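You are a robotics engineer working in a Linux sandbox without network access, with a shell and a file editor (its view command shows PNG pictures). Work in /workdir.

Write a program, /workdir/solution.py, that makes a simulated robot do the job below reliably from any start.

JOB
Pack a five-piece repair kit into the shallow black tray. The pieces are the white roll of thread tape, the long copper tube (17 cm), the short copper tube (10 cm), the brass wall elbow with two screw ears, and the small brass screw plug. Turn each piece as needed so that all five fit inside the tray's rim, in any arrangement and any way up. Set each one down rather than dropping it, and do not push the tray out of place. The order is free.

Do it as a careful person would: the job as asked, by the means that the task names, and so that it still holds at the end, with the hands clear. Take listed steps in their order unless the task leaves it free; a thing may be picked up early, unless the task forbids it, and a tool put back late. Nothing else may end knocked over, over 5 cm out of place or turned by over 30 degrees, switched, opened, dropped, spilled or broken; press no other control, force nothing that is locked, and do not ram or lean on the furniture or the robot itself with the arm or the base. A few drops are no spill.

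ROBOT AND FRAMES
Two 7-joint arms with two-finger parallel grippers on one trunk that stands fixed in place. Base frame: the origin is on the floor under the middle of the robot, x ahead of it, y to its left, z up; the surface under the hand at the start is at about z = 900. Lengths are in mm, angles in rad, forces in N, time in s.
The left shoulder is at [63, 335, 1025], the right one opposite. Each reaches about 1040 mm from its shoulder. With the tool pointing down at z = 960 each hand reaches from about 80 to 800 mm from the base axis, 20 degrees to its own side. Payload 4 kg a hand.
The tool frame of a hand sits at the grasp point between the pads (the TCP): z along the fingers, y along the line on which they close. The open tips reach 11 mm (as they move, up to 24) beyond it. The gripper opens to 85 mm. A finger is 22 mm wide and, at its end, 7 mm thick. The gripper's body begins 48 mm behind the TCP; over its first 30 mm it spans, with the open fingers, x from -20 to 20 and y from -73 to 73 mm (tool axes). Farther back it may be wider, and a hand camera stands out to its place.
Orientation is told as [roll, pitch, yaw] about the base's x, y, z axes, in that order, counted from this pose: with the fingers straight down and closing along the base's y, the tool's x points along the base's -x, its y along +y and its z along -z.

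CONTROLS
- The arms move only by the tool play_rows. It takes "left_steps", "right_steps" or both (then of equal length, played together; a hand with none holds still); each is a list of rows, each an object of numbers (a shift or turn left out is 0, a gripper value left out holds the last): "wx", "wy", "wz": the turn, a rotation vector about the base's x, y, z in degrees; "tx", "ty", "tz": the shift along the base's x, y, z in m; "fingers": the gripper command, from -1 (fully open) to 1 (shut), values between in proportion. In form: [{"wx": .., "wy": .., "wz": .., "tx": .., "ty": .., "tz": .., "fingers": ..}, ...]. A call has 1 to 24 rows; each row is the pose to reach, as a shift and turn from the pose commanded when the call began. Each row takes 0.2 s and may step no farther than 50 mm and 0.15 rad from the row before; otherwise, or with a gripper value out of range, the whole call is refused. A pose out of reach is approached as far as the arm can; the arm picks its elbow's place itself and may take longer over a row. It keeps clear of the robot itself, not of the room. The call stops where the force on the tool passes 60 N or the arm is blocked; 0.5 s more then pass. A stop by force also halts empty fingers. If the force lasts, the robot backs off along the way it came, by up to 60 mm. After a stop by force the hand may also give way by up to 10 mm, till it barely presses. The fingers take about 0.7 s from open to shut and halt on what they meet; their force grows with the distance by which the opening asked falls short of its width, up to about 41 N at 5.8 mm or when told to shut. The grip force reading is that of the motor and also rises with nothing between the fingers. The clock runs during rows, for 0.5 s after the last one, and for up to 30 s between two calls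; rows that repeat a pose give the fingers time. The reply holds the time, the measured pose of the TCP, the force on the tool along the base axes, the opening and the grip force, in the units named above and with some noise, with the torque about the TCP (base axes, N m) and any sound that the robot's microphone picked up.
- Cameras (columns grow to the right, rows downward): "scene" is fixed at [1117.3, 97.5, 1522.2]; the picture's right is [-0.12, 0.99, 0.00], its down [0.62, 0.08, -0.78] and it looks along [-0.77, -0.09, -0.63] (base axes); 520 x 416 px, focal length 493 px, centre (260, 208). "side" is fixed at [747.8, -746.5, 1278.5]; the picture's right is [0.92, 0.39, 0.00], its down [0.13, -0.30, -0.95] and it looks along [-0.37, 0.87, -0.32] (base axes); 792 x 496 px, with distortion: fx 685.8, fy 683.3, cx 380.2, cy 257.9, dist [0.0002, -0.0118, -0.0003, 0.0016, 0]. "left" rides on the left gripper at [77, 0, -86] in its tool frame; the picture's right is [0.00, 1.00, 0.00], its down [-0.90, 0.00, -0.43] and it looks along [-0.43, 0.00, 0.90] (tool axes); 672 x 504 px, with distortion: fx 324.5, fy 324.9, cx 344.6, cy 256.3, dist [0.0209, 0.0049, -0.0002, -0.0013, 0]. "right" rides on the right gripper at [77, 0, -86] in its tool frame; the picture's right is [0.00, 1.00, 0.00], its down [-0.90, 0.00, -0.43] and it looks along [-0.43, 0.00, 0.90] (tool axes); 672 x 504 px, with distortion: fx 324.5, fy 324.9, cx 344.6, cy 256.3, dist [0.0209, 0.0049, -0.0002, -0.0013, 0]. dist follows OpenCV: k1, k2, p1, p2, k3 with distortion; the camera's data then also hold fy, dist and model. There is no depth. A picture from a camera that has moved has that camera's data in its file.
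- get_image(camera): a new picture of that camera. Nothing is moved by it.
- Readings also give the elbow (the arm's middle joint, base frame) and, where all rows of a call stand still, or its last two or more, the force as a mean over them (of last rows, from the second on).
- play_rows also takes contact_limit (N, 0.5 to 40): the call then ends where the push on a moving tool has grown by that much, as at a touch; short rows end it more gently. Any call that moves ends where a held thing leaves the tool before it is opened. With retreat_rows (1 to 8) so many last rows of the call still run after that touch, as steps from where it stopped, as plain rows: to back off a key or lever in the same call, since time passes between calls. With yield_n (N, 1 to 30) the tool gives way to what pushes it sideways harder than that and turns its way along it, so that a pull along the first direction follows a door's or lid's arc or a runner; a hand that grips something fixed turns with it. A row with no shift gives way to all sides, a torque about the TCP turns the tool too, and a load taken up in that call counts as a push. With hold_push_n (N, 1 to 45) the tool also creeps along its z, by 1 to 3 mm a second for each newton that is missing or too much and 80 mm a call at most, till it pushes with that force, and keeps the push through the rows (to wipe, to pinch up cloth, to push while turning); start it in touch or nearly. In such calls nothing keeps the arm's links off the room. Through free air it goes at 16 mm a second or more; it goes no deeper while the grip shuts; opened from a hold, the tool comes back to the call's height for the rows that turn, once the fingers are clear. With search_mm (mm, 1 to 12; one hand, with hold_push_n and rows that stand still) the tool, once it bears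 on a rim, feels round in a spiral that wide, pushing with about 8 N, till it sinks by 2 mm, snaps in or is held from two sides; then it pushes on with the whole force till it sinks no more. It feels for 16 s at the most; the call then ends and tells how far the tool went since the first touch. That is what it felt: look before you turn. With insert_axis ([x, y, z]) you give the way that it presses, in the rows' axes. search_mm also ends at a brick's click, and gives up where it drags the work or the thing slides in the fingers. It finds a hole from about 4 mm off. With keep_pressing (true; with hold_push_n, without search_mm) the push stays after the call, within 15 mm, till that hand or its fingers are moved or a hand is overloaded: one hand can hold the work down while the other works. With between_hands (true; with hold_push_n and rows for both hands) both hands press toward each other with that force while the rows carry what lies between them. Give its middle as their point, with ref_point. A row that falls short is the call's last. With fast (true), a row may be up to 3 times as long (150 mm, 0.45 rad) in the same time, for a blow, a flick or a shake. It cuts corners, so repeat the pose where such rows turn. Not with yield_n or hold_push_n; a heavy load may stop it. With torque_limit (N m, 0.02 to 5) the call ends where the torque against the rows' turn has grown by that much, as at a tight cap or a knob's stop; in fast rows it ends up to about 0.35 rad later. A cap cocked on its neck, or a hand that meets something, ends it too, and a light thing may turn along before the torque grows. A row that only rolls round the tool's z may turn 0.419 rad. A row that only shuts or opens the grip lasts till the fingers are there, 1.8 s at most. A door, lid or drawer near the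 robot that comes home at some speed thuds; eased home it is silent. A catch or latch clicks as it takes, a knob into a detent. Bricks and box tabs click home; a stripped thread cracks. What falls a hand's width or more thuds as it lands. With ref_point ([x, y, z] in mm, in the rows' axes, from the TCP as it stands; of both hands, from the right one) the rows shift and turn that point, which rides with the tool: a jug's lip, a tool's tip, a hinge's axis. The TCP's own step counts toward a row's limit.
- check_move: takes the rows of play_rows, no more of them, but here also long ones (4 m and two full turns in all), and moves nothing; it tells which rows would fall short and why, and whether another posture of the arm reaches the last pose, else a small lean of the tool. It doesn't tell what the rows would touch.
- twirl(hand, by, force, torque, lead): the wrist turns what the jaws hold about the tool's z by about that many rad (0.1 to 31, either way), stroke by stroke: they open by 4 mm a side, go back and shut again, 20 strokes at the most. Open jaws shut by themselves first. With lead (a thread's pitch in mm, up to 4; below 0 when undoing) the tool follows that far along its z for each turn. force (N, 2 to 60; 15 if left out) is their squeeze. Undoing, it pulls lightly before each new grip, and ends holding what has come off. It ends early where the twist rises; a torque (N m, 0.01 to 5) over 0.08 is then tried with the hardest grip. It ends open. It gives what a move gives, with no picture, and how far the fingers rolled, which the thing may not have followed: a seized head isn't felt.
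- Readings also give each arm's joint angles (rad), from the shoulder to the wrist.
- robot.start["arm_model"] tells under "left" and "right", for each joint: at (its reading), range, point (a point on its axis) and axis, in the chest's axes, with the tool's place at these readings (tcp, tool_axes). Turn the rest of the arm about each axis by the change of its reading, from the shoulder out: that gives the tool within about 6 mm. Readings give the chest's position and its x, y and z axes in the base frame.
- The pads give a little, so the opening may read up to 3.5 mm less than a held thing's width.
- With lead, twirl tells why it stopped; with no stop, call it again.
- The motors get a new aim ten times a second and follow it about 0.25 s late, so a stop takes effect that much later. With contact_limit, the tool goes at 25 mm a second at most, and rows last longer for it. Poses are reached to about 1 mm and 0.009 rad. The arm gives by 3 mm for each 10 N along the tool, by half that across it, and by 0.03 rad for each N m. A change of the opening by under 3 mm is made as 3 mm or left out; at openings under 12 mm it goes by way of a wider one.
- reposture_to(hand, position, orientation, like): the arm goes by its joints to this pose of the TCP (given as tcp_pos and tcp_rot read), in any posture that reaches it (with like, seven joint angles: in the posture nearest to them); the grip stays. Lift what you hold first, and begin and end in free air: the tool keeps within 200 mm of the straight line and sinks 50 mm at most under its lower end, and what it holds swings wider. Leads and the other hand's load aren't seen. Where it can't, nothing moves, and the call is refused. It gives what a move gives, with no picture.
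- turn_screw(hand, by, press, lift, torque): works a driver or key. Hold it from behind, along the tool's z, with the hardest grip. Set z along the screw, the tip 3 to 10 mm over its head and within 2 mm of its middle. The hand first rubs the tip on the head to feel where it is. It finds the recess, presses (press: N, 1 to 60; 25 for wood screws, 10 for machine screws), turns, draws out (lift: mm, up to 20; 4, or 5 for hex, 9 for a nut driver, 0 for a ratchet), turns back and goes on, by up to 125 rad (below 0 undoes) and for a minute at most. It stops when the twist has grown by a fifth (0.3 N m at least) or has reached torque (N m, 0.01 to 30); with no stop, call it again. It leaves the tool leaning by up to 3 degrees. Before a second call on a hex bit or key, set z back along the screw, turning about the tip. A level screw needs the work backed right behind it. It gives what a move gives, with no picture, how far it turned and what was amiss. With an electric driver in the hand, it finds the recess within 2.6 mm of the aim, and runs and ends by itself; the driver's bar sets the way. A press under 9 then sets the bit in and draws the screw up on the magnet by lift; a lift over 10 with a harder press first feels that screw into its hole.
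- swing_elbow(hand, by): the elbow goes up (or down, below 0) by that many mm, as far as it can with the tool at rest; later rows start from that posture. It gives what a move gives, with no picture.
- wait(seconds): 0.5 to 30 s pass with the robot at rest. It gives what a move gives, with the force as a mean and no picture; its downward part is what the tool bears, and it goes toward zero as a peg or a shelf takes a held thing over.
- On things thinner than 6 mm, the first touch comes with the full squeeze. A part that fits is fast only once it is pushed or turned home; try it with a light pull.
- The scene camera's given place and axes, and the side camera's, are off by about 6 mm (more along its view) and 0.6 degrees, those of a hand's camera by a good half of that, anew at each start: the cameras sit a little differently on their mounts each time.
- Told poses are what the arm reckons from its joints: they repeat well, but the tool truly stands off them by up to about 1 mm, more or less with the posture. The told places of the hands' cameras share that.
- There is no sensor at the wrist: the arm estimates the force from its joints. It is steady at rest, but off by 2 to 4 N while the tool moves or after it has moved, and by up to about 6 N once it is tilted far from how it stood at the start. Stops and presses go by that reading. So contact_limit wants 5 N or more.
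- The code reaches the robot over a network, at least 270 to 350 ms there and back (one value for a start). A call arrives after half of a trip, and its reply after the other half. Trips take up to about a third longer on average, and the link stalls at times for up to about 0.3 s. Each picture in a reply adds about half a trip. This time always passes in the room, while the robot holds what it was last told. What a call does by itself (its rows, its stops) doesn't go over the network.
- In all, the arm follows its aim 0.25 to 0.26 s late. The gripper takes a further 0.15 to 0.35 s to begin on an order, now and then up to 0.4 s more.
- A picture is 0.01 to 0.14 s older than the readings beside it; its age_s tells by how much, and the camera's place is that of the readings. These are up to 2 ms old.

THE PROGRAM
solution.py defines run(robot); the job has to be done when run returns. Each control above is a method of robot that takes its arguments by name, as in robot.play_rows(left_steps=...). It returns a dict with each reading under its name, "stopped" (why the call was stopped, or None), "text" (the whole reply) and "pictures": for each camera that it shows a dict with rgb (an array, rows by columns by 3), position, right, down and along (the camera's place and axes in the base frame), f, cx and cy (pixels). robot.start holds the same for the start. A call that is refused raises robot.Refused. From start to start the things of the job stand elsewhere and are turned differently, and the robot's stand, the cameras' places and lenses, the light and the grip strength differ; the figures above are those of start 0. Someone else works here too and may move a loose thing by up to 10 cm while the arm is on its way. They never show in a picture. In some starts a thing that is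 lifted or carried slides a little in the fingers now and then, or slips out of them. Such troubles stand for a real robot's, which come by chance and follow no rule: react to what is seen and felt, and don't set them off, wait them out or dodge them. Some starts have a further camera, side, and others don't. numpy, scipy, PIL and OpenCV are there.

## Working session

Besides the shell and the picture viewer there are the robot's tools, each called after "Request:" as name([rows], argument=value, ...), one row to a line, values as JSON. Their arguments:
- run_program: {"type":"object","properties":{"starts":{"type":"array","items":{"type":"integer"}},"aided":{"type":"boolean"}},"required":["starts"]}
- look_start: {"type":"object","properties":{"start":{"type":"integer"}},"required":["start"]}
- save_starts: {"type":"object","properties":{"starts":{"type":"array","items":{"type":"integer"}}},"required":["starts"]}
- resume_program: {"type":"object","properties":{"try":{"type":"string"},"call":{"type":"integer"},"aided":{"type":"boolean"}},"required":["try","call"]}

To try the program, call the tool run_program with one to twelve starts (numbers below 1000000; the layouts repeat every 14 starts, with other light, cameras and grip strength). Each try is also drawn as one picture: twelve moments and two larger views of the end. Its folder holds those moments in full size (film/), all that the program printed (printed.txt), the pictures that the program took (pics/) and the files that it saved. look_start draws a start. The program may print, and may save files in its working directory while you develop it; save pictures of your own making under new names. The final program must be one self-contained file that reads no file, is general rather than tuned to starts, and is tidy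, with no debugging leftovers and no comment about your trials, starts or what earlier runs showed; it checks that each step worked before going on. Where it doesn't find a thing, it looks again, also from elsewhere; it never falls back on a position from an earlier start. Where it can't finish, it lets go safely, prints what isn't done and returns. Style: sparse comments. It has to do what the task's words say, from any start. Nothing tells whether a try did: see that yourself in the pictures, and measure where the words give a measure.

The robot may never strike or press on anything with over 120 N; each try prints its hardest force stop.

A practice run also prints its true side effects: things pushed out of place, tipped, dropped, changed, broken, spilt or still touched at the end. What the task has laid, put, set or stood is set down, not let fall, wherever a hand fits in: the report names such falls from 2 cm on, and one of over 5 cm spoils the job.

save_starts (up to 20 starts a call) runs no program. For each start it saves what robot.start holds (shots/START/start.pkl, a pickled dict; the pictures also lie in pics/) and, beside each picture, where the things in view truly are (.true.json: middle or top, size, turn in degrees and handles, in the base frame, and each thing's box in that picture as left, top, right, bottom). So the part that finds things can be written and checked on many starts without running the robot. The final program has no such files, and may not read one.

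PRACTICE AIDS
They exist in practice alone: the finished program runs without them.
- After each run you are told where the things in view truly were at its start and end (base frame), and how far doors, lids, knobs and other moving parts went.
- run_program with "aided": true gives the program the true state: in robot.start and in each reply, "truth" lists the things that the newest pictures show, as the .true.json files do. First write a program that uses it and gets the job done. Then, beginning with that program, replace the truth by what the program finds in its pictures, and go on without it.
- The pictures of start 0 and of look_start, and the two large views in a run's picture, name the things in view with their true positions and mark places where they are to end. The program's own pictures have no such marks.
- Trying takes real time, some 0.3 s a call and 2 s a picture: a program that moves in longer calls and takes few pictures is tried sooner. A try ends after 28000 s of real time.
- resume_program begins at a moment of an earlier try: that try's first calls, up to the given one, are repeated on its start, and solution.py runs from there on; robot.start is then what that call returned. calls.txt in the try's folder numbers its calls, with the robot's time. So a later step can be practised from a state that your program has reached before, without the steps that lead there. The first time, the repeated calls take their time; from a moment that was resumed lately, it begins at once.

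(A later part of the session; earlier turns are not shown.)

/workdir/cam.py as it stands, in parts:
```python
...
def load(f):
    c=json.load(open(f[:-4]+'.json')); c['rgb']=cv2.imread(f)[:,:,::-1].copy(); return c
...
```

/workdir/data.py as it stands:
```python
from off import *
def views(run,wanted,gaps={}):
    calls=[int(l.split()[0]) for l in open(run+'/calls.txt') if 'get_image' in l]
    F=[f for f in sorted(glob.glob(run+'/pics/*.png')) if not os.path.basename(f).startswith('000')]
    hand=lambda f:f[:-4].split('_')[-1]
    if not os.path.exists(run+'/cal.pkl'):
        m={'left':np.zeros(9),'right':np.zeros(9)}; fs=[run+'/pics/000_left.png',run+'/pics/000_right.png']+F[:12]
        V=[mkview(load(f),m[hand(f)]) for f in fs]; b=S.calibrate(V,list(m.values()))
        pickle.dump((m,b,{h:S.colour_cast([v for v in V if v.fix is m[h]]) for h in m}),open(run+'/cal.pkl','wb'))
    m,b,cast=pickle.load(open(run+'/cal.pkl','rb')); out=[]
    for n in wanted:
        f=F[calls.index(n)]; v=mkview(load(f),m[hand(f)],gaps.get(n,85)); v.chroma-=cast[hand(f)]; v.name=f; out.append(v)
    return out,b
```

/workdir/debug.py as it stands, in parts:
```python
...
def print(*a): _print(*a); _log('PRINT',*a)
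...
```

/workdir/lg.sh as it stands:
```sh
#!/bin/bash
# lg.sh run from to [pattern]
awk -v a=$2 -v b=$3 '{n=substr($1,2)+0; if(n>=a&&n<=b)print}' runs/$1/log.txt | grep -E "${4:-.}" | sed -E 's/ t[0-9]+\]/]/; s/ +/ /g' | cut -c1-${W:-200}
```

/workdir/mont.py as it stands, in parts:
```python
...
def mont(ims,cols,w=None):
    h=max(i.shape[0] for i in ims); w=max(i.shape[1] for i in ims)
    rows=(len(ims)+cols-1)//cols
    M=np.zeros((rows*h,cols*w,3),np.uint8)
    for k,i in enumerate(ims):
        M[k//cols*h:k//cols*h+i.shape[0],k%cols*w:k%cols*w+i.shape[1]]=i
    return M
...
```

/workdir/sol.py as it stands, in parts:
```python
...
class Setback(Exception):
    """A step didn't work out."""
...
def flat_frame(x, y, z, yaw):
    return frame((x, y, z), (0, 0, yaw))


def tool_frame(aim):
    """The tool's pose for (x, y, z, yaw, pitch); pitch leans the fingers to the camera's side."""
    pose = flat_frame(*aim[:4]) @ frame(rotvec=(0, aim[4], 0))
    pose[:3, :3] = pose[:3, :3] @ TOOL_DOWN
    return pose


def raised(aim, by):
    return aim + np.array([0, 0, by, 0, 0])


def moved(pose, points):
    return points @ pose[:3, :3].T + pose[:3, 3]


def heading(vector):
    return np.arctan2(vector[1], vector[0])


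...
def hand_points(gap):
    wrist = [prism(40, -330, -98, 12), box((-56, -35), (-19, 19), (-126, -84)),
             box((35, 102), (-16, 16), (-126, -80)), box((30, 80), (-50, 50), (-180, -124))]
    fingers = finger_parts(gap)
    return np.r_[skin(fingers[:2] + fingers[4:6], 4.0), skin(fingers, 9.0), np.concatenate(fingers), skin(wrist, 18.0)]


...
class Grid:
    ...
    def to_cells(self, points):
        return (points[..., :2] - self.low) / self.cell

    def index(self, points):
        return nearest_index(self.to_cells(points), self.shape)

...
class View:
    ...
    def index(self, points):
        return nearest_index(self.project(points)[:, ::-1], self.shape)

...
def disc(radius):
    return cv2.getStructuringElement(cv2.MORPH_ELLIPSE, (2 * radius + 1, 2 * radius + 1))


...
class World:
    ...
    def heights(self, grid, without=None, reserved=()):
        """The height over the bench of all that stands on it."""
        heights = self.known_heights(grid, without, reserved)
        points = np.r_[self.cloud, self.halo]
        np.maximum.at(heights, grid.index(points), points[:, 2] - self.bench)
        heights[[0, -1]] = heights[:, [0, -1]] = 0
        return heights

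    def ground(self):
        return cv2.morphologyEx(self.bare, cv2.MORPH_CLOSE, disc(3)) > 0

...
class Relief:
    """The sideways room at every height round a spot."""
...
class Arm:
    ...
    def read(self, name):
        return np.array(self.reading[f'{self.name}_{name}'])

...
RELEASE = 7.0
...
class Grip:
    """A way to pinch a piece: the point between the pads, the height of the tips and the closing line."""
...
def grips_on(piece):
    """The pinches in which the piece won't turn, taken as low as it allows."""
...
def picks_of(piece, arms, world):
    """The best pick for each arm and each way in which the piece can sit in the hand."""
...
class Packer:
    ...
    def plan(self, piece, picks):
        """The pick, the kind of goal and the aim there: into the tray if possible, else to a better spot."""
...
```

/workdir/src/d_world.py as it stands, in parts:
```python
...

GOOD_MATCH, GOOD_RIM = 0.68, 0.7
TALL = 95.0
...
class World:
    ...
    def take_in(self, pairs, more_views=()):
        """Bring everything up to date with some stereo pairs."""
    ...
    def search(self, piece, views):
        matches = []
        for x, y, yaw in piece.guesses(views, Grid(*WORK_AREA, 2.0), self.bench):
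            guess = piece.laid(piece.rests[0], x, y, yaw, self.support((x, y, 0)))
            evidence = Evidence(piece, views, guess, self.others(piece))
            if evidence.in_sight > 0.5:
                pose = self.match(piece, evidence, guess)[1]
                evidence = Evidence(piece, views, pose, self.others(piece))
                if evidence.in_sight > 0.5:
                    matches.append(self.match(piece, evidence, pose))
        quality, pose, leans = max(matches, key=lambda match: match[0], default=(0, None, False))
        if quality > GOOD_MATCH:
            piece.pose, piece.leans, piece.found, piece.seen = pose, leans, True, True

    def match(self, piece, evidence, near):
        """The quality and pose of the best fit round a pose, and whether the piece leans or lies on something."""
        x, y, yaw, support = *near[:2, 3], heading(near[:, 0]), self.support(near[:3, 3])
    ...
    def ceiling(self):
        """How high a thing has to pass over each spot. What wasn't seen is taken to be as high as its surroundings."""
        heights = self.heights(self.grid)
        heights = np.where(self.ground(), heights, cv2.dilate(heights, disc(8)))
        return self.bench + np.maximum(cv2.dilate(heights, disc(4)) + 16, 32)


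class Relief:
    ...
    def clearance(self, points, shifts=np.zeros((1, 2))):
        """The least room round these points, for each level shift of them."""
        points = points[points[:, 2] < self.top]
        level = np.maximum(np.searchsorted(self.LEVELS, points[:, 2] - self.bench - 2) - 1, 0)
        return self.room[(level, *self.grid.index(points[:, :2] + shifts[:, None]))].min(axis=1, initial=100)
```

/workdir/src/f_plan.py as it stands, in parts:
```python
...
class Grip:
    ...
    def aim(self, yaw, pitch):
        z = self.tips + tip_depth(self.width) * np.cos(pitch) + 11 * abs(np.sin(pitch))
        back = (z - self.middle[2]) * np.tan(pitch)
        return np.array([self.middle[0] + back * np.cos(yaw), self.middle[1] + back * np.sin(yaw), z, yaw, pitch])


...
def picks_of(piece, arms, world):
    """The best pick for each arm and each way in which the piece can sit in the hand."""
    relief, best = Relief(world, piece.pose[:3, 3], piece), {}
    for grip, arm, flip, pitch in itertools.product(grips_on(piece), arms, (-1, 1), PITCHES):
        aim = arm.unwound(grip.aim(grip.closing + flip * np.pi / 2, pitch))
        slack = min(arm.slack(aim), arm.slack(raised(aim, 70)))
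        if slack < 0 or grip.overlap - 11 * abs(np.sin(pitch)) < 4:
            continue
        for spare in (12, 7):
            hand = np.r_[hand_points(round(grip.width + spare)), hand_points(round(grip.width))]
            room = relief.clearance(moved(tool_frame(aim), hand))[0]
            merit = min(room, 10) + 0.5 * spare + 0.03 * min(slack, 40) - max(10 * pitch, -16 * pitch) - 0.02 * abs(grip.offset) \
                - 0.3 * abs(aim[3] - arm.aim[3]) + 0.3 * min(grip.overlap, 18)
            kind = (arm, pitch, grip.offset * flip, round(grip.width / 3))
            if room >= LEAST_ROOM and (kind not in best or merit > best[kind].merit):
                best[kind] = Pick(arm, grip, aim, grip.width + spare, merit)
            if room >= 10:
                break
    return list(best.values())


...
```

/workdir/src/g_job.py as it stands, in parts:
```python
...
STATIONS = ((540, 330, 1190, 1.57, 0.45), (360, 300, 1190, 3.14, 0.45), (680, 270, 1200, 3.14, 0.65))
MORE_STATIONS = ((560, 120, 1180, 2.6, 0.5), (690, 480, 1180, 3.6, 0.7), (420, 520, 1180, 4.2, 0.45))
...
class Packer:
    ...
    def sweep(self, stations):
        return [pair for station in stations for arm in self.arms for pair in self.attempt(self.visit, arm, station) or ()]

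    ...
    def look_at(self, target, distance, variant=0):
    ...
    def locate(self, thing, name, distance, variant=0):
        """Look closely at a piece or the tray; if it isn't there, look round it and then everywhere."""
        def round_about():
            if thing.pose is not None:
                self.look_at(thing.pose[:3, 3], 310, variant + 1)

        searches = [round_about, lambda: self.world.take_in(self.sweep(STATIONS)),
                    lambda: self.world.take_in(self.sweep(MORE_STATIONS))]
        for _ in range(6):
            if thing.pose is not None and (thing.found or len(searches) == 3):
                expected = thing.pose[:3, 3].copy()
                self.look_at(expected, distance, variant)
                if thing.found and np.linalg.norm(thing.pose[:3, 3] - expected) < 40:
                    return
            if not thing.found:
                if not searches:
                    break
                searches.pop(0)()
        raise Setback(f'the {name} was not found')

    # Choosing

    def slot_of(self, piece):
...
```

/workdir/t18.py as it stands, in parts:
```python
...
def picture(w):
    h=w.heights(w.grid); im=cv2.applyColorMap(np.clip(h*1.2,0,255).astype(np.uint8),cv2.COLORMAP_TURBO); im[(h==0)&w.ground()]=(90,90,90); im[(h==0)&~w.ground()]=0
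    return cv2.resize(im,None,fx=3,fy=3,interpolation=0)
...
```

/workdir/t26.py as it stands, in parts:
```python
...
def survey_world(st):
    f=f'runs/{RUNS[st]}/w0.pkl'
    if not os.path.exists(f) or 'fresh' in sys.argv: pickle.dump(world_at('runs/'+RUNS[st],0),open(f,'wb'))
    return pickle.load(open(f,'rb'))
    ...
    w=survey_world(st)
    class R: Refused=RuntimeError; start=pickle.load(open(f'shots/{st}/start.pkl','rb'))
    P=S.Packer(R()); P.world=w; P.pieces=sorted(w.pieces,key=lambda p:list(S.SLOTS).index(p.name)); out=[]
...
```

View /workdir/pics/m1.png

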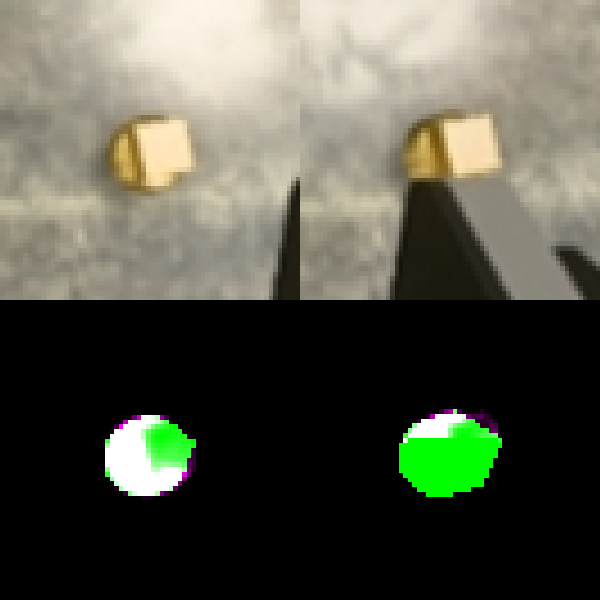

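```bash
cd /workdir; for n in plug elbow tape 'short tube' 'long tube'; do echo -n "$n: "; cat runs/01[3467]*/log.txt | grep ' seen ' | grep -o "$n q0\.[0-9]*\( LOST\)\?" | sed "s/$n q//" | sort | uniq -c | awk '{printf "%s%s:%s ", $2,($3?"L":""),$1}'; echo; done; echo confirm; cat runs/01[3467]*/log.txt | grep -o 'confirm q0\.[0-9]*' | sort | uniq -c | awk '{printf "%s:%s ", $3,$1}'; cat t4.py
```

```text
plug: 0.40L:1 0.55L:1 0.57L:2 0.62L:1 0.69:1 0.71:1 0.73:2 0.74:1 0.75:1 0.76:1 0.78:1 0.79:1 0.80:4 0.81:1 0.82:2 0.83:3 0.84:6 0.85:9 0.86:14 0.87:16 0.88:20 0.89:22 0.90:15 0.91:30 0.92:34 0.93:24 0.94:8 0.95:4 0.96:2 0.97:3 
elbow: 0.68:1 0.71:1 0.73:1 0.76:1 0.79:4 0.83:5 0.84:3 0.85:4 0.86:1 0.87:2 0.88:5 0.89:7 0.90:10 0.91:20 0.92:16 0.93:24 0.94:56 0.95:84 0.96:38 0.97:2 
tape: 0.71:1 0.76:3 0.84:1 0.86:1 0.87:5 0.88:2 0.89:7 0.90:4 0.91:18 0.92:75 0.93:154 0.94:20 0.95:1 
short tube: 0.00L:7 0.32L:1 0.33L:2 0.35L:1 0.36L:2 0.37L:1 0.38L:1 0.45L:1 0.57L:1 0.65L:1 0.66L:1 0.67L:2 0.69:1 0.70:3 0.71:1 0.72:1 0.72L:1 0.73:1 0.74:1 0.75:1 0.76:2 0.77:2 0.77L:1 0.78:1 0.79:2 0.79L:1 0.80:2 0.81:1 0.82:1 0.82L:1 0.83:1 0.84:2 0.84L:1 0.85:6 0.86:3 0.87:4 0.88:2 0.89:8 0.90:8 0.91:7 0.92:10 0.93:25 0.94:26 0.95:26 0.96:22 0.97:13 0.98:3 
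long tube: 0.67L:2 0.68L:1 0.71L:1 0.73:1 0.73L:4 0.74L:1 0.76L:1 0.77:1 0.81:1 0.81L:1 0.82L:1 0.84:1 0.84L:2 0.85L:2 0.86:1 0.86L:1 0.87:1 0.87L:1 0.88L:1 0.89:8 0.89L:1 0.90:6 0.91:9 0.91L:1 0.92:11 0.93:23 0.94:35 0.95:45 0.96:37 0.97:6 
confirm
q0.00:1 q0.33:1 q0.59:1 q0.61:1 q0.66:1 q0.67:1 q0.71:2 q0.72:1 q0.74:3 q0.75:1 q0.76:3 q0.77:2 q0.78:3 q0.79:6 q0.80:10 q0.81:5 q0.82:11 q0.83:7 q0.84:10 q0.85:5 q0.86:10 q0.87:9 q0.88:20 q0.89:21 q0.90:20 q0.91:22 q0.92:32 q0.93:36 q0.94:45 q0.95:66 q0.96:23 q0.97:16 q0.98:7 from off import *
ims=[]
for run in sorted(glob.glob('runs/006*')):
    V,m,b=pickle.load(open(run+'/V.pkl','rb')); T=truth(int(run.split('start')[1])); print(run); t=time.time()
    w=S.World(); w.bench=b; pairs=[]
    for h in m:
        W=[v for v in V if h in v.name]; pairs+=[W[1:3],W[3:5],W[5:7]]
    w.take_in(pairs,V[:2]); print(time.time()-t,len(w.cloud),w.tray.pose[:2,3]-T['tray'][:2])
    for p in w.pieces: print(' ',p.name,p.found,p.leans,p.pose[:2,3]-T[p.name][:2],p.pose[2,2].round(2),end=';')
    print()
    g=S.Grid(*S.WORK_AREA,2.4); H=w.heights(g)
    im=cv2.applyColorMap((np.sqrt(np.clip(H,0,240)/240)*255).astype(np.uint8),cv2.COLORMAP_TURBO); gr=cv2.resize(w.ground().view(np.uint8),H.shape[::-1]); im[H==0]=0; im[(H==0)&(gr>0)]=200; ims.append(im)
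cv2.imwrite('pics/m1.png',mont(ims,2))
```

```bash
cd /workdir; cat > t28.py <<'E'
from t26 import *
ims=[]
for st in (0,6,11,12):
    w=survey_world(st)
    class R: Refused=RuntimeError; start=pickle.load(open(f'shots/{st}/start.pkl','rb'))
    P=S.Packer(R()); P.world=w; P.pieces=sorted(w.pieces,key=lambda p:list(S.SLOTS).index(p.name)); p=P.pieces[2]
    K=S.picks_of(p,P.arms,w); pick,g,aim=P.plan(p,K)
    h0=w.heights(w.grid); h1=np.where(w.ground(),h0,cv2.dilate(h0,S.disc(8)))
    print(st,p.pose[:3,3])
    for k in sorted(K,key=lambda k:-k.merit)[:6]:
        pts=S.moved(S.tool_frame(k.aim),S.hand_points(round(k.grip.width)))
        print('  ',k is pick,k.aim,round(k.merit,1),[[int((w.bench+np.maximum(cv2.dilate(h,S.disc(m))+16,32)[w.grid.index(pts)]-pts[:,2]).max()) for m in (0,1,2,3,4)] for h in (h0,h1)])
    im=picture(w); pts=S.moved(S.tool_frame(pick.aim),S.hand_points(19))
    for q in pts[::3]: cv2.circle(im,tuple((w.grid.to_cells(q)[::-1]*3).astype(int)),1,tuple(map(int,cv2.applyColorMap(np.uint8([[np.clip((q[2]-900)*1.2,0,255)]]),cv2.COLORMAP_TURBO)[0,0])),-1)
    r,c=(w.grid.to_cells(p.pose[:3,3])*3).astype(int); ims.append(cv2.resize(im[r-150:r+150,c-150:c+150][::-1,::-1],None,fx=1.5,fy=1.5,interpolation=0))
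cv2.imwrite('pics/m1.png',mont(ims,2))
E
python3 t28.py
```

```text
0 [ 753.41 -146.25  911.99]
   True [ 748.41 -150.14  929.62   -2.48    0.3 ] 17.7 [[38, 38, 39, 39, 39], [38, 38, 39, 39, 39]]
   False [ 747.41 -149.56  929.82   -2.64    0.42] 15.9 [[37, 39, 39, 39, 39], [37, 39, 39, 39, 39]]
   False [ 745.03 -149.79  929.64   -2.74    0.54] 13.7 [[37, 39, 39, 39, 39], [37, 39, 39, 39, 39]]
   False [ 748.62 -150.4   929.62   -5.57   -0.3 ] 12.9 [[38, 39, 39, 39, 39], [38, 39, 39, 39, 39]]
6 [ 863.28 -158.08  911.93]
   True [ 854.57 -160.74  929.58   -2.85    0.54] 16.5 [[37, 39, 39, 39, 39], [37, 39, 39, 39, 118]]
11 [ 769.59 -169.26  912.06]
   True [ 765.95 -172.21  929.69   -2.46    0.3 ] 18.9 [[37, 39, 39, 39, 39], [37, 39, 39, 39, 94]]
   False [ 764.75 -174.11  929.89   -2.36    0.42] 18.4 [[37, 39, 39, 39, 39], [37, 39, 39, 39, 100]]
   False [ 762.84 -175.35  929.71   -2.41    0.54] 17.2 [[37, 39, 39, 39, 39], [37, 39, 39, 39, 39]]
   False [ 766.28 -172.58  929.68   -5.5    -0.3 ] 16.0 [[37, 39, 39, 39, 39], [37, 39, 39, 39, 103]]
12 [ 681.21 -257.12  911.71]
   True [ 681.21 -257.12  927.17   -1.8     0.  ] 22.1 [[39, 39, 53, 82, 84], [39, 39, 53, 82, 84]]
   False [ 679.06 -256.85  928.55   -3.27    0.15] 20.9 [[37, 38, 39, 39, 39], [37, 38, 39, 39, 39]]
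   False [ 676.56 -256.54  929.34   -3.27    0.3 ] 19.4 [[37, 39, 39, 39, 39], [37, 39, 39, 39, 39]]
   False [ 681.48 -254.97  928.55   -1.69   -0.15] 19.4 [[38, 39, 39, 39, 39], [38, 39, 39, 39, 39]]
   False [ 674.41 -256.27  929.54   -3.27    0.42] 18.2 [[36, 39, 39, 39, 39], [36, 39, 39, 39, 39]]
   False [ 672.18 -255.99  929.36   -3.27    0.54] 17.0 [[35, 39, 39, 39, 39], [35, 39, 39, 39, 39]]
```

View /workdir/pics/m1.png

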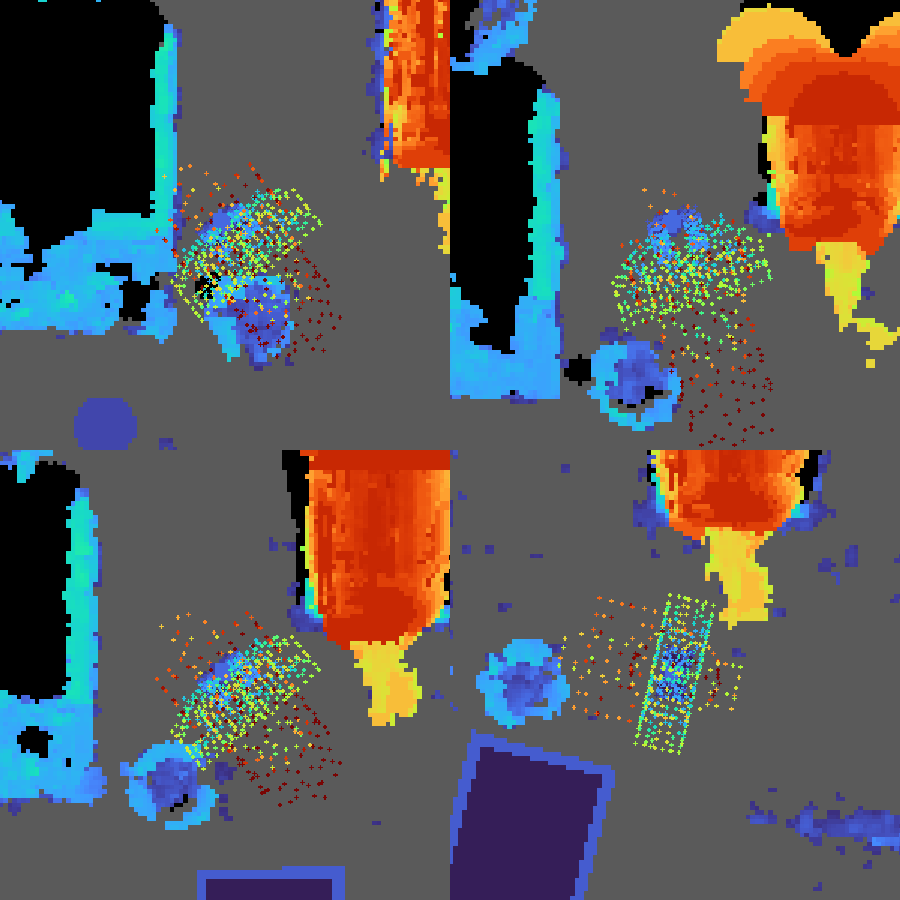

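```bash
cd /workdir; cp -r src src_018; python3 - <<'E'
import re
def sub(f,a,b):
    s=open(f).read(); assert s.count(a)==1,(f,a); open(f,'w').write(s.replace(a,b))
sub('src/d_world.py','''        """How high a thing has to pass over each spot. What wasn't seen is taken to be as high as its surroundings."""
        heights = self.heights(self.grid)
        heights = np.where(self.ground(), heights, cv2.dilate(heights, disc(8)))
        return self.bench + np.maximum(cv2.dilate(heights, disc(4)) + 16, 32)
''','''        """How high a thing has to pass over each spot. Unseen spots count as high as their surroundings."""
        heights = self.heights(self.grid)
        heights = np.maximum(heights, ~self.ground() * np.minimum(cv2.dilate(heights, disc(8)), TALL))
        return self.bench + np.maximum(cv2.dilate(heights, disc(3 if self.held else 4)) + 16, 32)
''')
sub('src/f_plan.py','''        for spare in (12, 7):
            hand = np.r_[hand_points(round(grip.width + spare)), hand_points(round(grip.width))]
            room = relief.clearance(moved(tool_frame(aim), hand))[0]
            merit = min(room, 10) + 0.5 * spare + 0.03 * min(slack, 40) - max(10 * pitch, -16 * pitch) - 0.02 * abs(grip.offset) \\
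                - 0.3 * abs(aim[3] - arm.aim[3]) + 0.3 * min(grip.overlap, 18)
''','''        shut = hand_points(round(grip.width))
        room_lifted = relief.clearance(moved(tool_frame(raised(aim, 35)), shut))[0]
        ease = 0.03 * min(slack, 40) + 0.2 * min(room_lifted, 24) + 0.3 * min(grip.overlap, 18) \\
            - max(10 * pitch, -16 * pitch) - 0.02 * abs(grip.offset) - 0.3 * abs(aim[3] - arm.aim[3])
        for spare in (12, 7):
            room = relief.clearance(moved(tool_frame(aim), np.r_[hand_points(round(grip.width + spare)), shut]))[0]
            merit = ease + min(room, 10) + 0.5 * spare
''')
sub('src/d_world.py','''        if quality > GOOD_MATCH:
            piece.pose, piece.leans, piece.found, piece.seen = pose, leans, True, True
''','''        if quality > GOOD_MATCH:
            piece.pose, piece.leans, piece.found, piece.seen = pose, leans, True, True
        elif quality > WEAK_MATCH and len(views) > 2:
            piece.pose = pose
''')
sub('src/d_world.py','GOOD_MATCH, GOOD_RIM = 0.68, 0.7','GOOD_MATCH, WEAK_MATCH, GOOD_RIM = 0.68, 0.4, 0.7')
sub('src/g_job.py','''        searches = [round_about, lambda: self.world.take_in(self.sweep(STATIONS)),
                    lambda: self.world.take_in(self.sweep(MORE_STATIONS))]
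        for _ in range(6):
            if thing.pose is not None and (thing.found or len(searches) == 3):
                expected = thing.pose[:3, 3].copy()
                self.look_at(expected, distance, variant)
                if thing.found and np.linalg.norm(thing.pose[:3, 3] - expected) < 40:
                    return
            if not thing.found:
                if not searches:
                    break
                searches.pop(0)()
        raise Setback(f'the {name} was not found')
''','''        searches = [round_about, lambda: self.world.take_in(self.sweep(STATIONS)),
                    lambda: self.world.take_in(self.sweep(MORE_STATIONS))]
        ruled_out = None
        for _ in range(6):
            if thing.found or thing.pose is not ruled_out:
                expected = thing.pose[:3, 3].copy()
                self.look_at(expected, distance, variant)
                if thing.found and np.linalg.norm(thing.pose[:3, 3] - expected) < 40:
                    return
            if not thing.found:
                if not searches:
                    break
                ruled_out = thing.pose
                searches.pop(0)()
        raise Setback(f'the {name} was not found')
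''')
E
time python3 t26.py
```

```text
0 tape m26 p0.00 n13 h32/40 | elbow m26 p0.15 n29 h32/40 | plug m22 p0.30 n32 h53/74 | short m24 p0.00 n30 h32/40 | long  m24 p0.00 n31 h32/45
1 tape m26 p0.00 n11 h33/40 | elbow m27 p0.00 n23 h32/40 | plug m27 p0.00 n9 h32/40 | short m25 p0.00 n37 h32/40 | long  m23 p0.00 n32 h32/46
2 tape m26 p0.00 n11 h32/40 | elbow m27 p0.00 n23 h32/40 | plug m27 p0.00 n19 h32/40 | short m24 p0.00 n25 h32/40 | long  m24 p0.00 n17 h32/49
3 tape m26 p0.00 n15 h32/40 | elbow m27 p0.00 n29 h32/40 | plug m27 p0.00 n25 h32/43 | short m24 p0.00 n31 h32/40 | long  m24 p0.00 n30 h32/52
4 tape m26 p0.00 n26 h32/40 | elbow m24 p0.30 n30 h32/40 | plug m27 p0.00 n15 h32/40 | short m25 p0.00 n33 h32/40 | long  m23 p0.00 n19 h32/52
5 tape m26 p0.00 n16 h32/40 | elbow m27 p0.00 n27 h32/40 | plug UNFOUND | short m24 p0.00 n33 h32/40 | long  m24 p0.00 n21 h32/44
6 tape m24 p0.15 n21 h32/40 | elbow m26 p0.15 n23 h32/40 | plug m21 p0.54 n29 h32/52 | short m24 p0.00 n39 h32/40 | long  m24 p0.00 n15 h32/48
7 tape m26 p0.00 n23 h32/40 | elbow m26 p0.15 n29 h32/40 | plug m27 p0.00 n23 h32/43 | short m24 p0.00 n33 h32/40 | long  m24 p0.00 n15 h37/44
8 tape m26 p0.00 n23 h32/40 | elbow m27 p0.00 n27 h32/40 | plug m27 p0.00 n21 h32/40 | short m24 p0.00 n32 h32/40 | long  m24 p0.00 n19 h32/46
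9 tape m26 p0.00 n25 h32/40 | elbow m26 p0.15 n28 h32/40 | plug m27 p0.00 n25 h32/49 | short m25 p0.00 n39 h32/40 | long  m24 p0.00 n23 h32/51
10 tape m26 p0.00 n17 h32/40 | elbow m23 p0.30 n37 h32/40 | plug m25 p0.00 n24 h32/40 | short m24 p0.00 n35 h32/40 | long  m22 p0.15 n31 h38/52
11 tape m25 p0.00 n23 h32/40 | elbow m24 p0.30 n27 h45/45 | plug m24 p0.30 n17 h32/50 | short m24 p0.00 n41 h32/40 | long  m24 p0.00 n21 h32/46
12 tape m26 p0.00 n25 h32/40 | elbow m26 p0.15 n25 h32/40 | plug m26 p0.15 n19 h32/52 | short m24 p0.00 n25 h32/40 | long  m24 p0.00 n23 h32/49
13 tape m26 p0.00 n25 h32/40 | elbow m26 p0.00 n28 h32/40 | plug m27 p0.00 n21 h32/40 | short m25 p0.00 n41 h32/40 | long  m24 p0.00 n17 h32/49
real	1m17.468s
user	1m9.983s
sys	0m7.666s
```

```bash
cd /workdir; diff -r src_018 src; grep -c SABOTAGE solution.py; ls runs | tail -3
```

```text
diff -r src_018/d_world.py src/d_world.py
5c5
< GOOD_MATCH, GOOD_RIM = 0.68, 0.7
---
> GOOD_MATCH, WEAK_MATCH, GOOD_RIM = 0.68, 0.4, 0.7
127a128,129
>         elif quality > WEAK_MATCH and len(views) > 2:
>             piece.pose = pose
174c176
<         """How high a thing has to pass over each spot. What wasn't seen is taken to be as high as its surroundings."""
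---
>         """How high a thing has to pass over each spot. Unseen spots count as high as their surroundings."""
176,177c178,179
<         heights = np.where(self.ground(), heights, cv2.dilate(heights, disc(8)))
<         return self.bench + np.maximum(cv2.dilate(heights, disc(4)) + 16, 32)
---
>         heights = np.maximum(heights, ~self.ground() * np.minimum(cv2.dilate(heights, disc(8)), TALL))
>         return self.bench + np.maximum(cv2.dilate(heights, disc(3 if self.held else 4)) + 16, 32)
diff -r src_018/f_plan.py src/f_plan.py
77a78,81
>         shut = hand_points(round(grip.width))
>         room_lifted = relief.clearance(moved(tool_frame(raised(aim, 35)), shut))[0]
>         ease = 0.03 * min(slack, 40) + 0.2 * min(room_lifted, 24) + 0.3 * min(grip.overlap, 18) \
>             - max(10 * pitch, -16 * pitch) - 0.02 * abs(grip.offset) - 0.3 * abs(aim[3] - arm.aim[3])
79,82c83,84
<             hand = np.r_[hand_points(round(grip.width + spare)), hand_points(round(grip.width))]
<             room = relief.clearance(moved(tool_frame(aim), hand))[0]
<             merit = min(room, 10) + 0.5 * spare + 0.03 * min(slack, 40) - max(10 * pitch, -16 * pitch) - 0.02 * abs(grip.offset) \
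<                 - 0.3 * abs(aim[3] - arm.aim[3]) + 0.3 * min(grip.overlap, 18)
---
>             room = relief.clearance(moved(tool_frame(aim), np.r_[hand_points(round(grip.width + spare)), shut]))[0]
>             merit = ease + min(room, 10) + 0.5 * spare
diff -r src_018/g_job.py src/g_job.py
136a137
>         ruled_out = None
138c139
<             if thing.pose is not None and (thing.found or len(searches) == 3):
---
>             if thing.found or thing.pose is not ruled_out:
145a147
>                 ruled_out = thing.pose
0
017_start53
018_start100
018_start103
```

```bash
cd /workdir; for r in 017_start44 017_start45; do echo $r; W=220 ./lg.sh $r 0 9999 'PRINT|PUSHED|SABOT|==|LEANS' ; done | cut -c1-220 | head -100
```

```text
017_start44
[31] == tape try 1
[48] SABOTAGE tape [388.8 96.2 950.7] y0.43 p-0.00 uv [96 33]
[50] PRINT tape: dropped on purpose
[50] == tape try 2
[56] PRINT tape: there is no room to take it
[56] == elbow try 1
[70] SABOTAGE elbow [490.4 82.8 958.6] y0.17 p0.00 uv [ 65.5 -66.6]
[72] PRINT elbow: dropped on purpose
[72] == elbow try 2
[83] PRINT elbow: there is no room to set it down
[83] == tape try 3
[88] PRINT tape: there is no room to take it
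[88] == plug try 1
[105] SABOTAGE plug [369.2 -45.4 954.7] y-2.97 p0.00 uv [-41. 75.]
[107] PRINT plug: dropped on purpose
[107] == plug try 2
[136] == short tube try 1
[141] PRINT short tube: there is no room to set it down
[141] == plug try 3
[146] PRINT plug: there is no room to take it
[146] == short tube try 3
[161] SABOTAGE short tube [360.1 25.3 954.1] y1.73 p-0.00 uv [22.7 73. ]
[163] PRINT short tube: dropped on purpose
[163] == elbow try 4
[189] == short tube try 4
[194] PRINT short tube: there is no room to take it
[194] == short tube try 5
[199] PRINT short tube: there is no room to take it
[199] == short tube try 6
[204] PRINT short tube: there is no room to take it
[204] == short tube try 7
[209] PRINT short tube: there is no room to take it
[209] == long tube try 1
[224] SABOTAGE long tube [504.4 44.8 952.7] y4.61 p0.00 uv [ 19.4 -73. ]
[226] PRINT long tube: dropped on purpose
[226] == long tube try 2
[237] PRINT long tube: there is no room to take it
[237] == long tube try 3
[242] PRINT long tube: there is no room to take it
[242] == long tube try 4
[247] PRINT long tube: there is no room to take it
[247] == long tube try 5
[255] PRINT long tube: there is no room to take it
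[255] == long tube try 6
[260] PRINT long tube: there is no room to take it
[260] == long tube try 7
[268] PRINT long tube: there is no room to take it
[271] PRINT Not done: short tube, long tube not seen lying in the tray.
017_start45
[31] == tape try 1
[48] SABOTAGE tape [ 503.3 -207.2 949.7] y0.36 p0.00 uv [-96 -33]
[50] PRINT tape: dropped on purpose
[51] PRINT the left arm does not reach there
[55] PRINT the left arm fell short
[55] == tape try 2
[57] PRINT the left arm fell short
[58] PRINT the left arm fell short
[59] PRINT the left arm fell short
[60] PRINT the left arm fell short
[61] PRINT tape: the left arm does not reach there
[61] == tape try 3
[73] seen tray c1.37; tape q0.94 LEANS [ 506. -207. 932.]
[92] == elbow try 1
[108] PRINT elbow: the left arm stopped: stopped in row 1 (left hand): the held thing left the tool; the commanded pose is now the measured one
[108] == elbow try 2
[123] PRINT elbow: the left arm stopped: stopped in row 11 (left hand): the held thing left the tool; the commanded pose is now the measured one
[123] == elbow try 3
[151] == plug try 1
[161] PRINT plug: it is no longer where it was seen
[161] == plug try 2
[182] SABOTAGE plug [ 514.5 -119.1 953. ] y-2.77 p0.00 uv [-17.2 -75. ]
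[184] PRINT plug: dropped on purpose
[184] == plug try 3
[209] == short tube try 1
[227] SABOTAGE short tube [504.1 -93.1 953.8] y1.94 p0.00 uv [ 9.7 -73. ]
[229] PRINT short tube: dropped on purpose
[229] == short tube try 2
[235] PRINT short tube: there is no room to take it
[235] == short tube try 3
[243] PRINT short tube: there is no room to take it
[243] == short tube try 4
[248] PRINT short tube: there is no room to take it
[248] == short tube try 5
[253] PRINT short tube: there is no room to take it
[253] == short tube try 6
[258] PRINT short tube: there is no room to take it
[258] == short tube try 7
[263] PRINT short tube: there is no room to take it
[263] == long tube try 1
[297] PRINT Not done: short tube not seen lying in the tray.
```

```bash
cd /workdir; W=250 ./lg.sh 017_start45 229 243 | head; python3 t25.py 017_start45 235 'short tube'
```

```text
[229] PRINT short tube: dropped on purpose
[229] == short tube try 2
[235] seen tray c1.39; short tube q0.80 [504. -95. 909.]; tape q0.92 uv[ 44.6 -25.1]; elbow q0.94 uv[-59.9 -34.8]; plug q0.88 fallen uv[-61.8 39.9]
[235] PRINT short tube: there is no room to take it
[235] == short tube try 3
[243] seen tray c0.97; short tube q0.79 [504. -95. 909.]; tape q0.92 uv[ 43.7 -25.4]; elbow q0.91 uv[-60.6 -34.6]; plug q0.86 fallen uv[-62.5 40.2]
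[243] PRINT short tube: there is no room to take it
[243] == short tube try 4
True False [[-0.36, -0.93, 0.0, 503.8], [0.93, -0.36, 0.0, -95.13], [0.0, 0.0, 1.0, 908.8]] uv [  8.39 -72.79   8.  ]
3 [(np.float64(3.5), 16, 0, 3, 9), (np.float64(3.5), 16, -25, 3, 9), (np.float64(3.5), 16, 25, 3, 9)]
picks [] 0.2
push None 1.6
```

View /workdir/pics/m1.png

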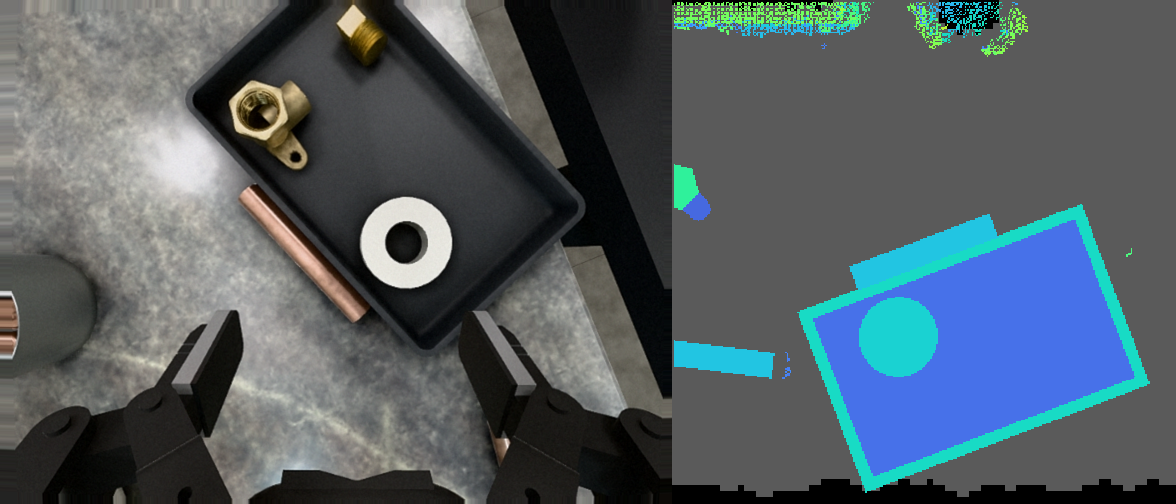

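```bash
cd /workdir; cat > t29.py <<'E'
from t18 import *
from sol import *
w=pickle.load(open('runs/017_start45/w235.pkl','rb')); piece=w.pieces[1]; world=w
centre, lengths = piece.pose[:3, 3], np.arange(0, 105, 5)
relief, ground = Relief(world, centre, piece, 320), world.ground()
body = moved(piece.pose, piece.sparse)
untouched = body[[relief.clearance(point[None])[0] > 2.5 for point in body]]
hands = [moved(tool_frame(grip.aim(grip.closing + np.pi / 2, 0)), hand_points(round(grip.width + RELEASE))) for grip in grips_on(piece)]
print(heading(piece.pose[:,0]),heading(w.tray.pose[:,0]))
for direction in heading(piece.pose[:, 0]) + np.array([0,np.pi]):
    axes = flat_frame(*centre[:2], 0, direction); shifts = np.outer(lengths, axes[:2, 0])
    print(relief.clearance(untouched, shifts)); print(ground[world.grid.index(centre[:2] + 1.4 * shifts)]*1)
    print(np.max([relief.clearance(hand, shifts) for hand in hands], axis=0))
    local = moved(np.linalg.inv(axes), body); tips=w.bench+3
    for side in (-11,11):
      for quarter in range(4):
        beside = np.abs(local[:, 1] - side)
        behind = moved(axes, np.array([local[beside < 15, 0].min() - 17, side, tips + 6]))
        aim = Grip(behind, tips, 0, 0, 0, 0).aim(direction + quarter * np.pi / 2, 0)
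        print(side,quarter,np.any((beside < 7) & (local[:, 2] > tips + 6)),relief.clearance(moved(tool_frame(aim), hand_points(0)), shifts).round())
E
python3 t29.py
```

```text
1.933806921536305 1.9342720676421465
[2.8 2.  2.  2.  2.  2.2 2.2 2.  2.  2.2 2.2 2.  2.  2.  2.2 2.2 2.2 2.  2.8 2.2 2.2]
[1 1 1 1 1 1 1 1 1 1 1 1 1 1 1 1 1 1 1 1 1]
[0. 0. 0. 0. 0. 0. 0. 0. 0. 0. 0. 0. 0. 0. 0. 0. 0. 2. 0. 0. 0.]
-11 0 True [5. 5. 5. 5. 5. 6. 5. 5. 5. 5. 5. 5. 5. 5. 6. 6. 5. 5. 5. 5. 5.]
-11 1 True [7. 8. 7. 7. 7. 7. 8. 8. 7. 7. 8. 8. 7. 7. 7. 8. 8. 8. 7. 7. 8.]
-11 2 True [5. 5. 5. 5. 6. 5. 5. 5. 5. 5. 5. 5. 5. 6. 5. 5. 5. 5. 5. 5. 5.]
-11 3 True [7. 7. 8. 7. 7. 7. 8. 8. 8. 7. 8. 8. 7. 7. 7. 8. 8. 8. 7. 7. 8.]
11 0 True [0. 0. 0. 0. 0. 0. 0. 0. 0. 0. 0. 0. 0. 0. 0. 0. 0. 0. 0. 0. 0.]
11 1 True [0. 0. 0. 0. 0. 0. 0. 0. 0. 0. 0. 0. 0. 0. 0. 0. 0. 0. 0. 0. 0.]
11 2 True [0. 0. 0. 0. 0. 0. 0. 0. 0. 0. 0. 0. 0. 0. 0. 0. 0. 0. 0. 0. 0.]
11 3 True [0. 0. 0. 0. 0. 0. 0. 0. 0. 0. 0. 0. 0. 0. 0. 0. 0. 0. 0. 0. 0.]
[2.8 2.  2.  2.2 2.2 2.  2.  2.  2.  2.  2.  2.  2.2 2.2 2.  2.  2.  2.  2.  2.  2. ]
[1 1 1 1 1 1 1 1 1 1 1 1 1 1 1 1 1 1 1 1 1]
[0.  0.  0.  0.  0.  0.  0.  0.  0.  0.  0.  0.  0.  0.  0.  0.  0.  0.  0.  0.  2.8]
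-11 0 True [0. 0. 0. 0. 0. 0. 0. 0. 0. 0. 0. 0. 0. 0. 0. 0. 0. 0. 0. 0. 0.]
-11 1 True [0. 0. 0. 0. 0. 0. 0. 0. 0. 0. 0. 0. 0. 0. 0. 0. 0. 0. 0. 0. 0.]
-11 2 True [0. 0. 0. 0. 0. 0. 0. 0. 0. 0. 0. 0. 0. 0. 0. 0. 0. 0. 0. 0. 0.]
-11 3 True [0. 0. 0. 0. 0. 0. 0. 0. 0. 0. 0. 0. 0. 0. 0. 0. 0. 0. 0. 0. 0.]
11 0 True [5. 5. 5. 5. 6. 5. 6. 5. 5. 5. 5. 6. 5. 5. 5. 5. 5. 5. 5. 5. 6.]
11 1 True [8. 7. 8. 8. 8. 7. 7. 8. 8. 7. 7. 7. 8. 8. 7. 7. 8. 8. 7. 7. 7.]
11 2 True [5. 5. 6. 5. 6. 5. 5. 5. 5. 5. 5. 6. 5. 5. 5. 5. 5. 5. 5. 5. 5.]
11 3 True [7. 7. 8. 8. 7. 7. 7. 8. 7. 7. 7. 7. 8. 8. 7. 7. 8. 7. 7. 7. 7.]
```

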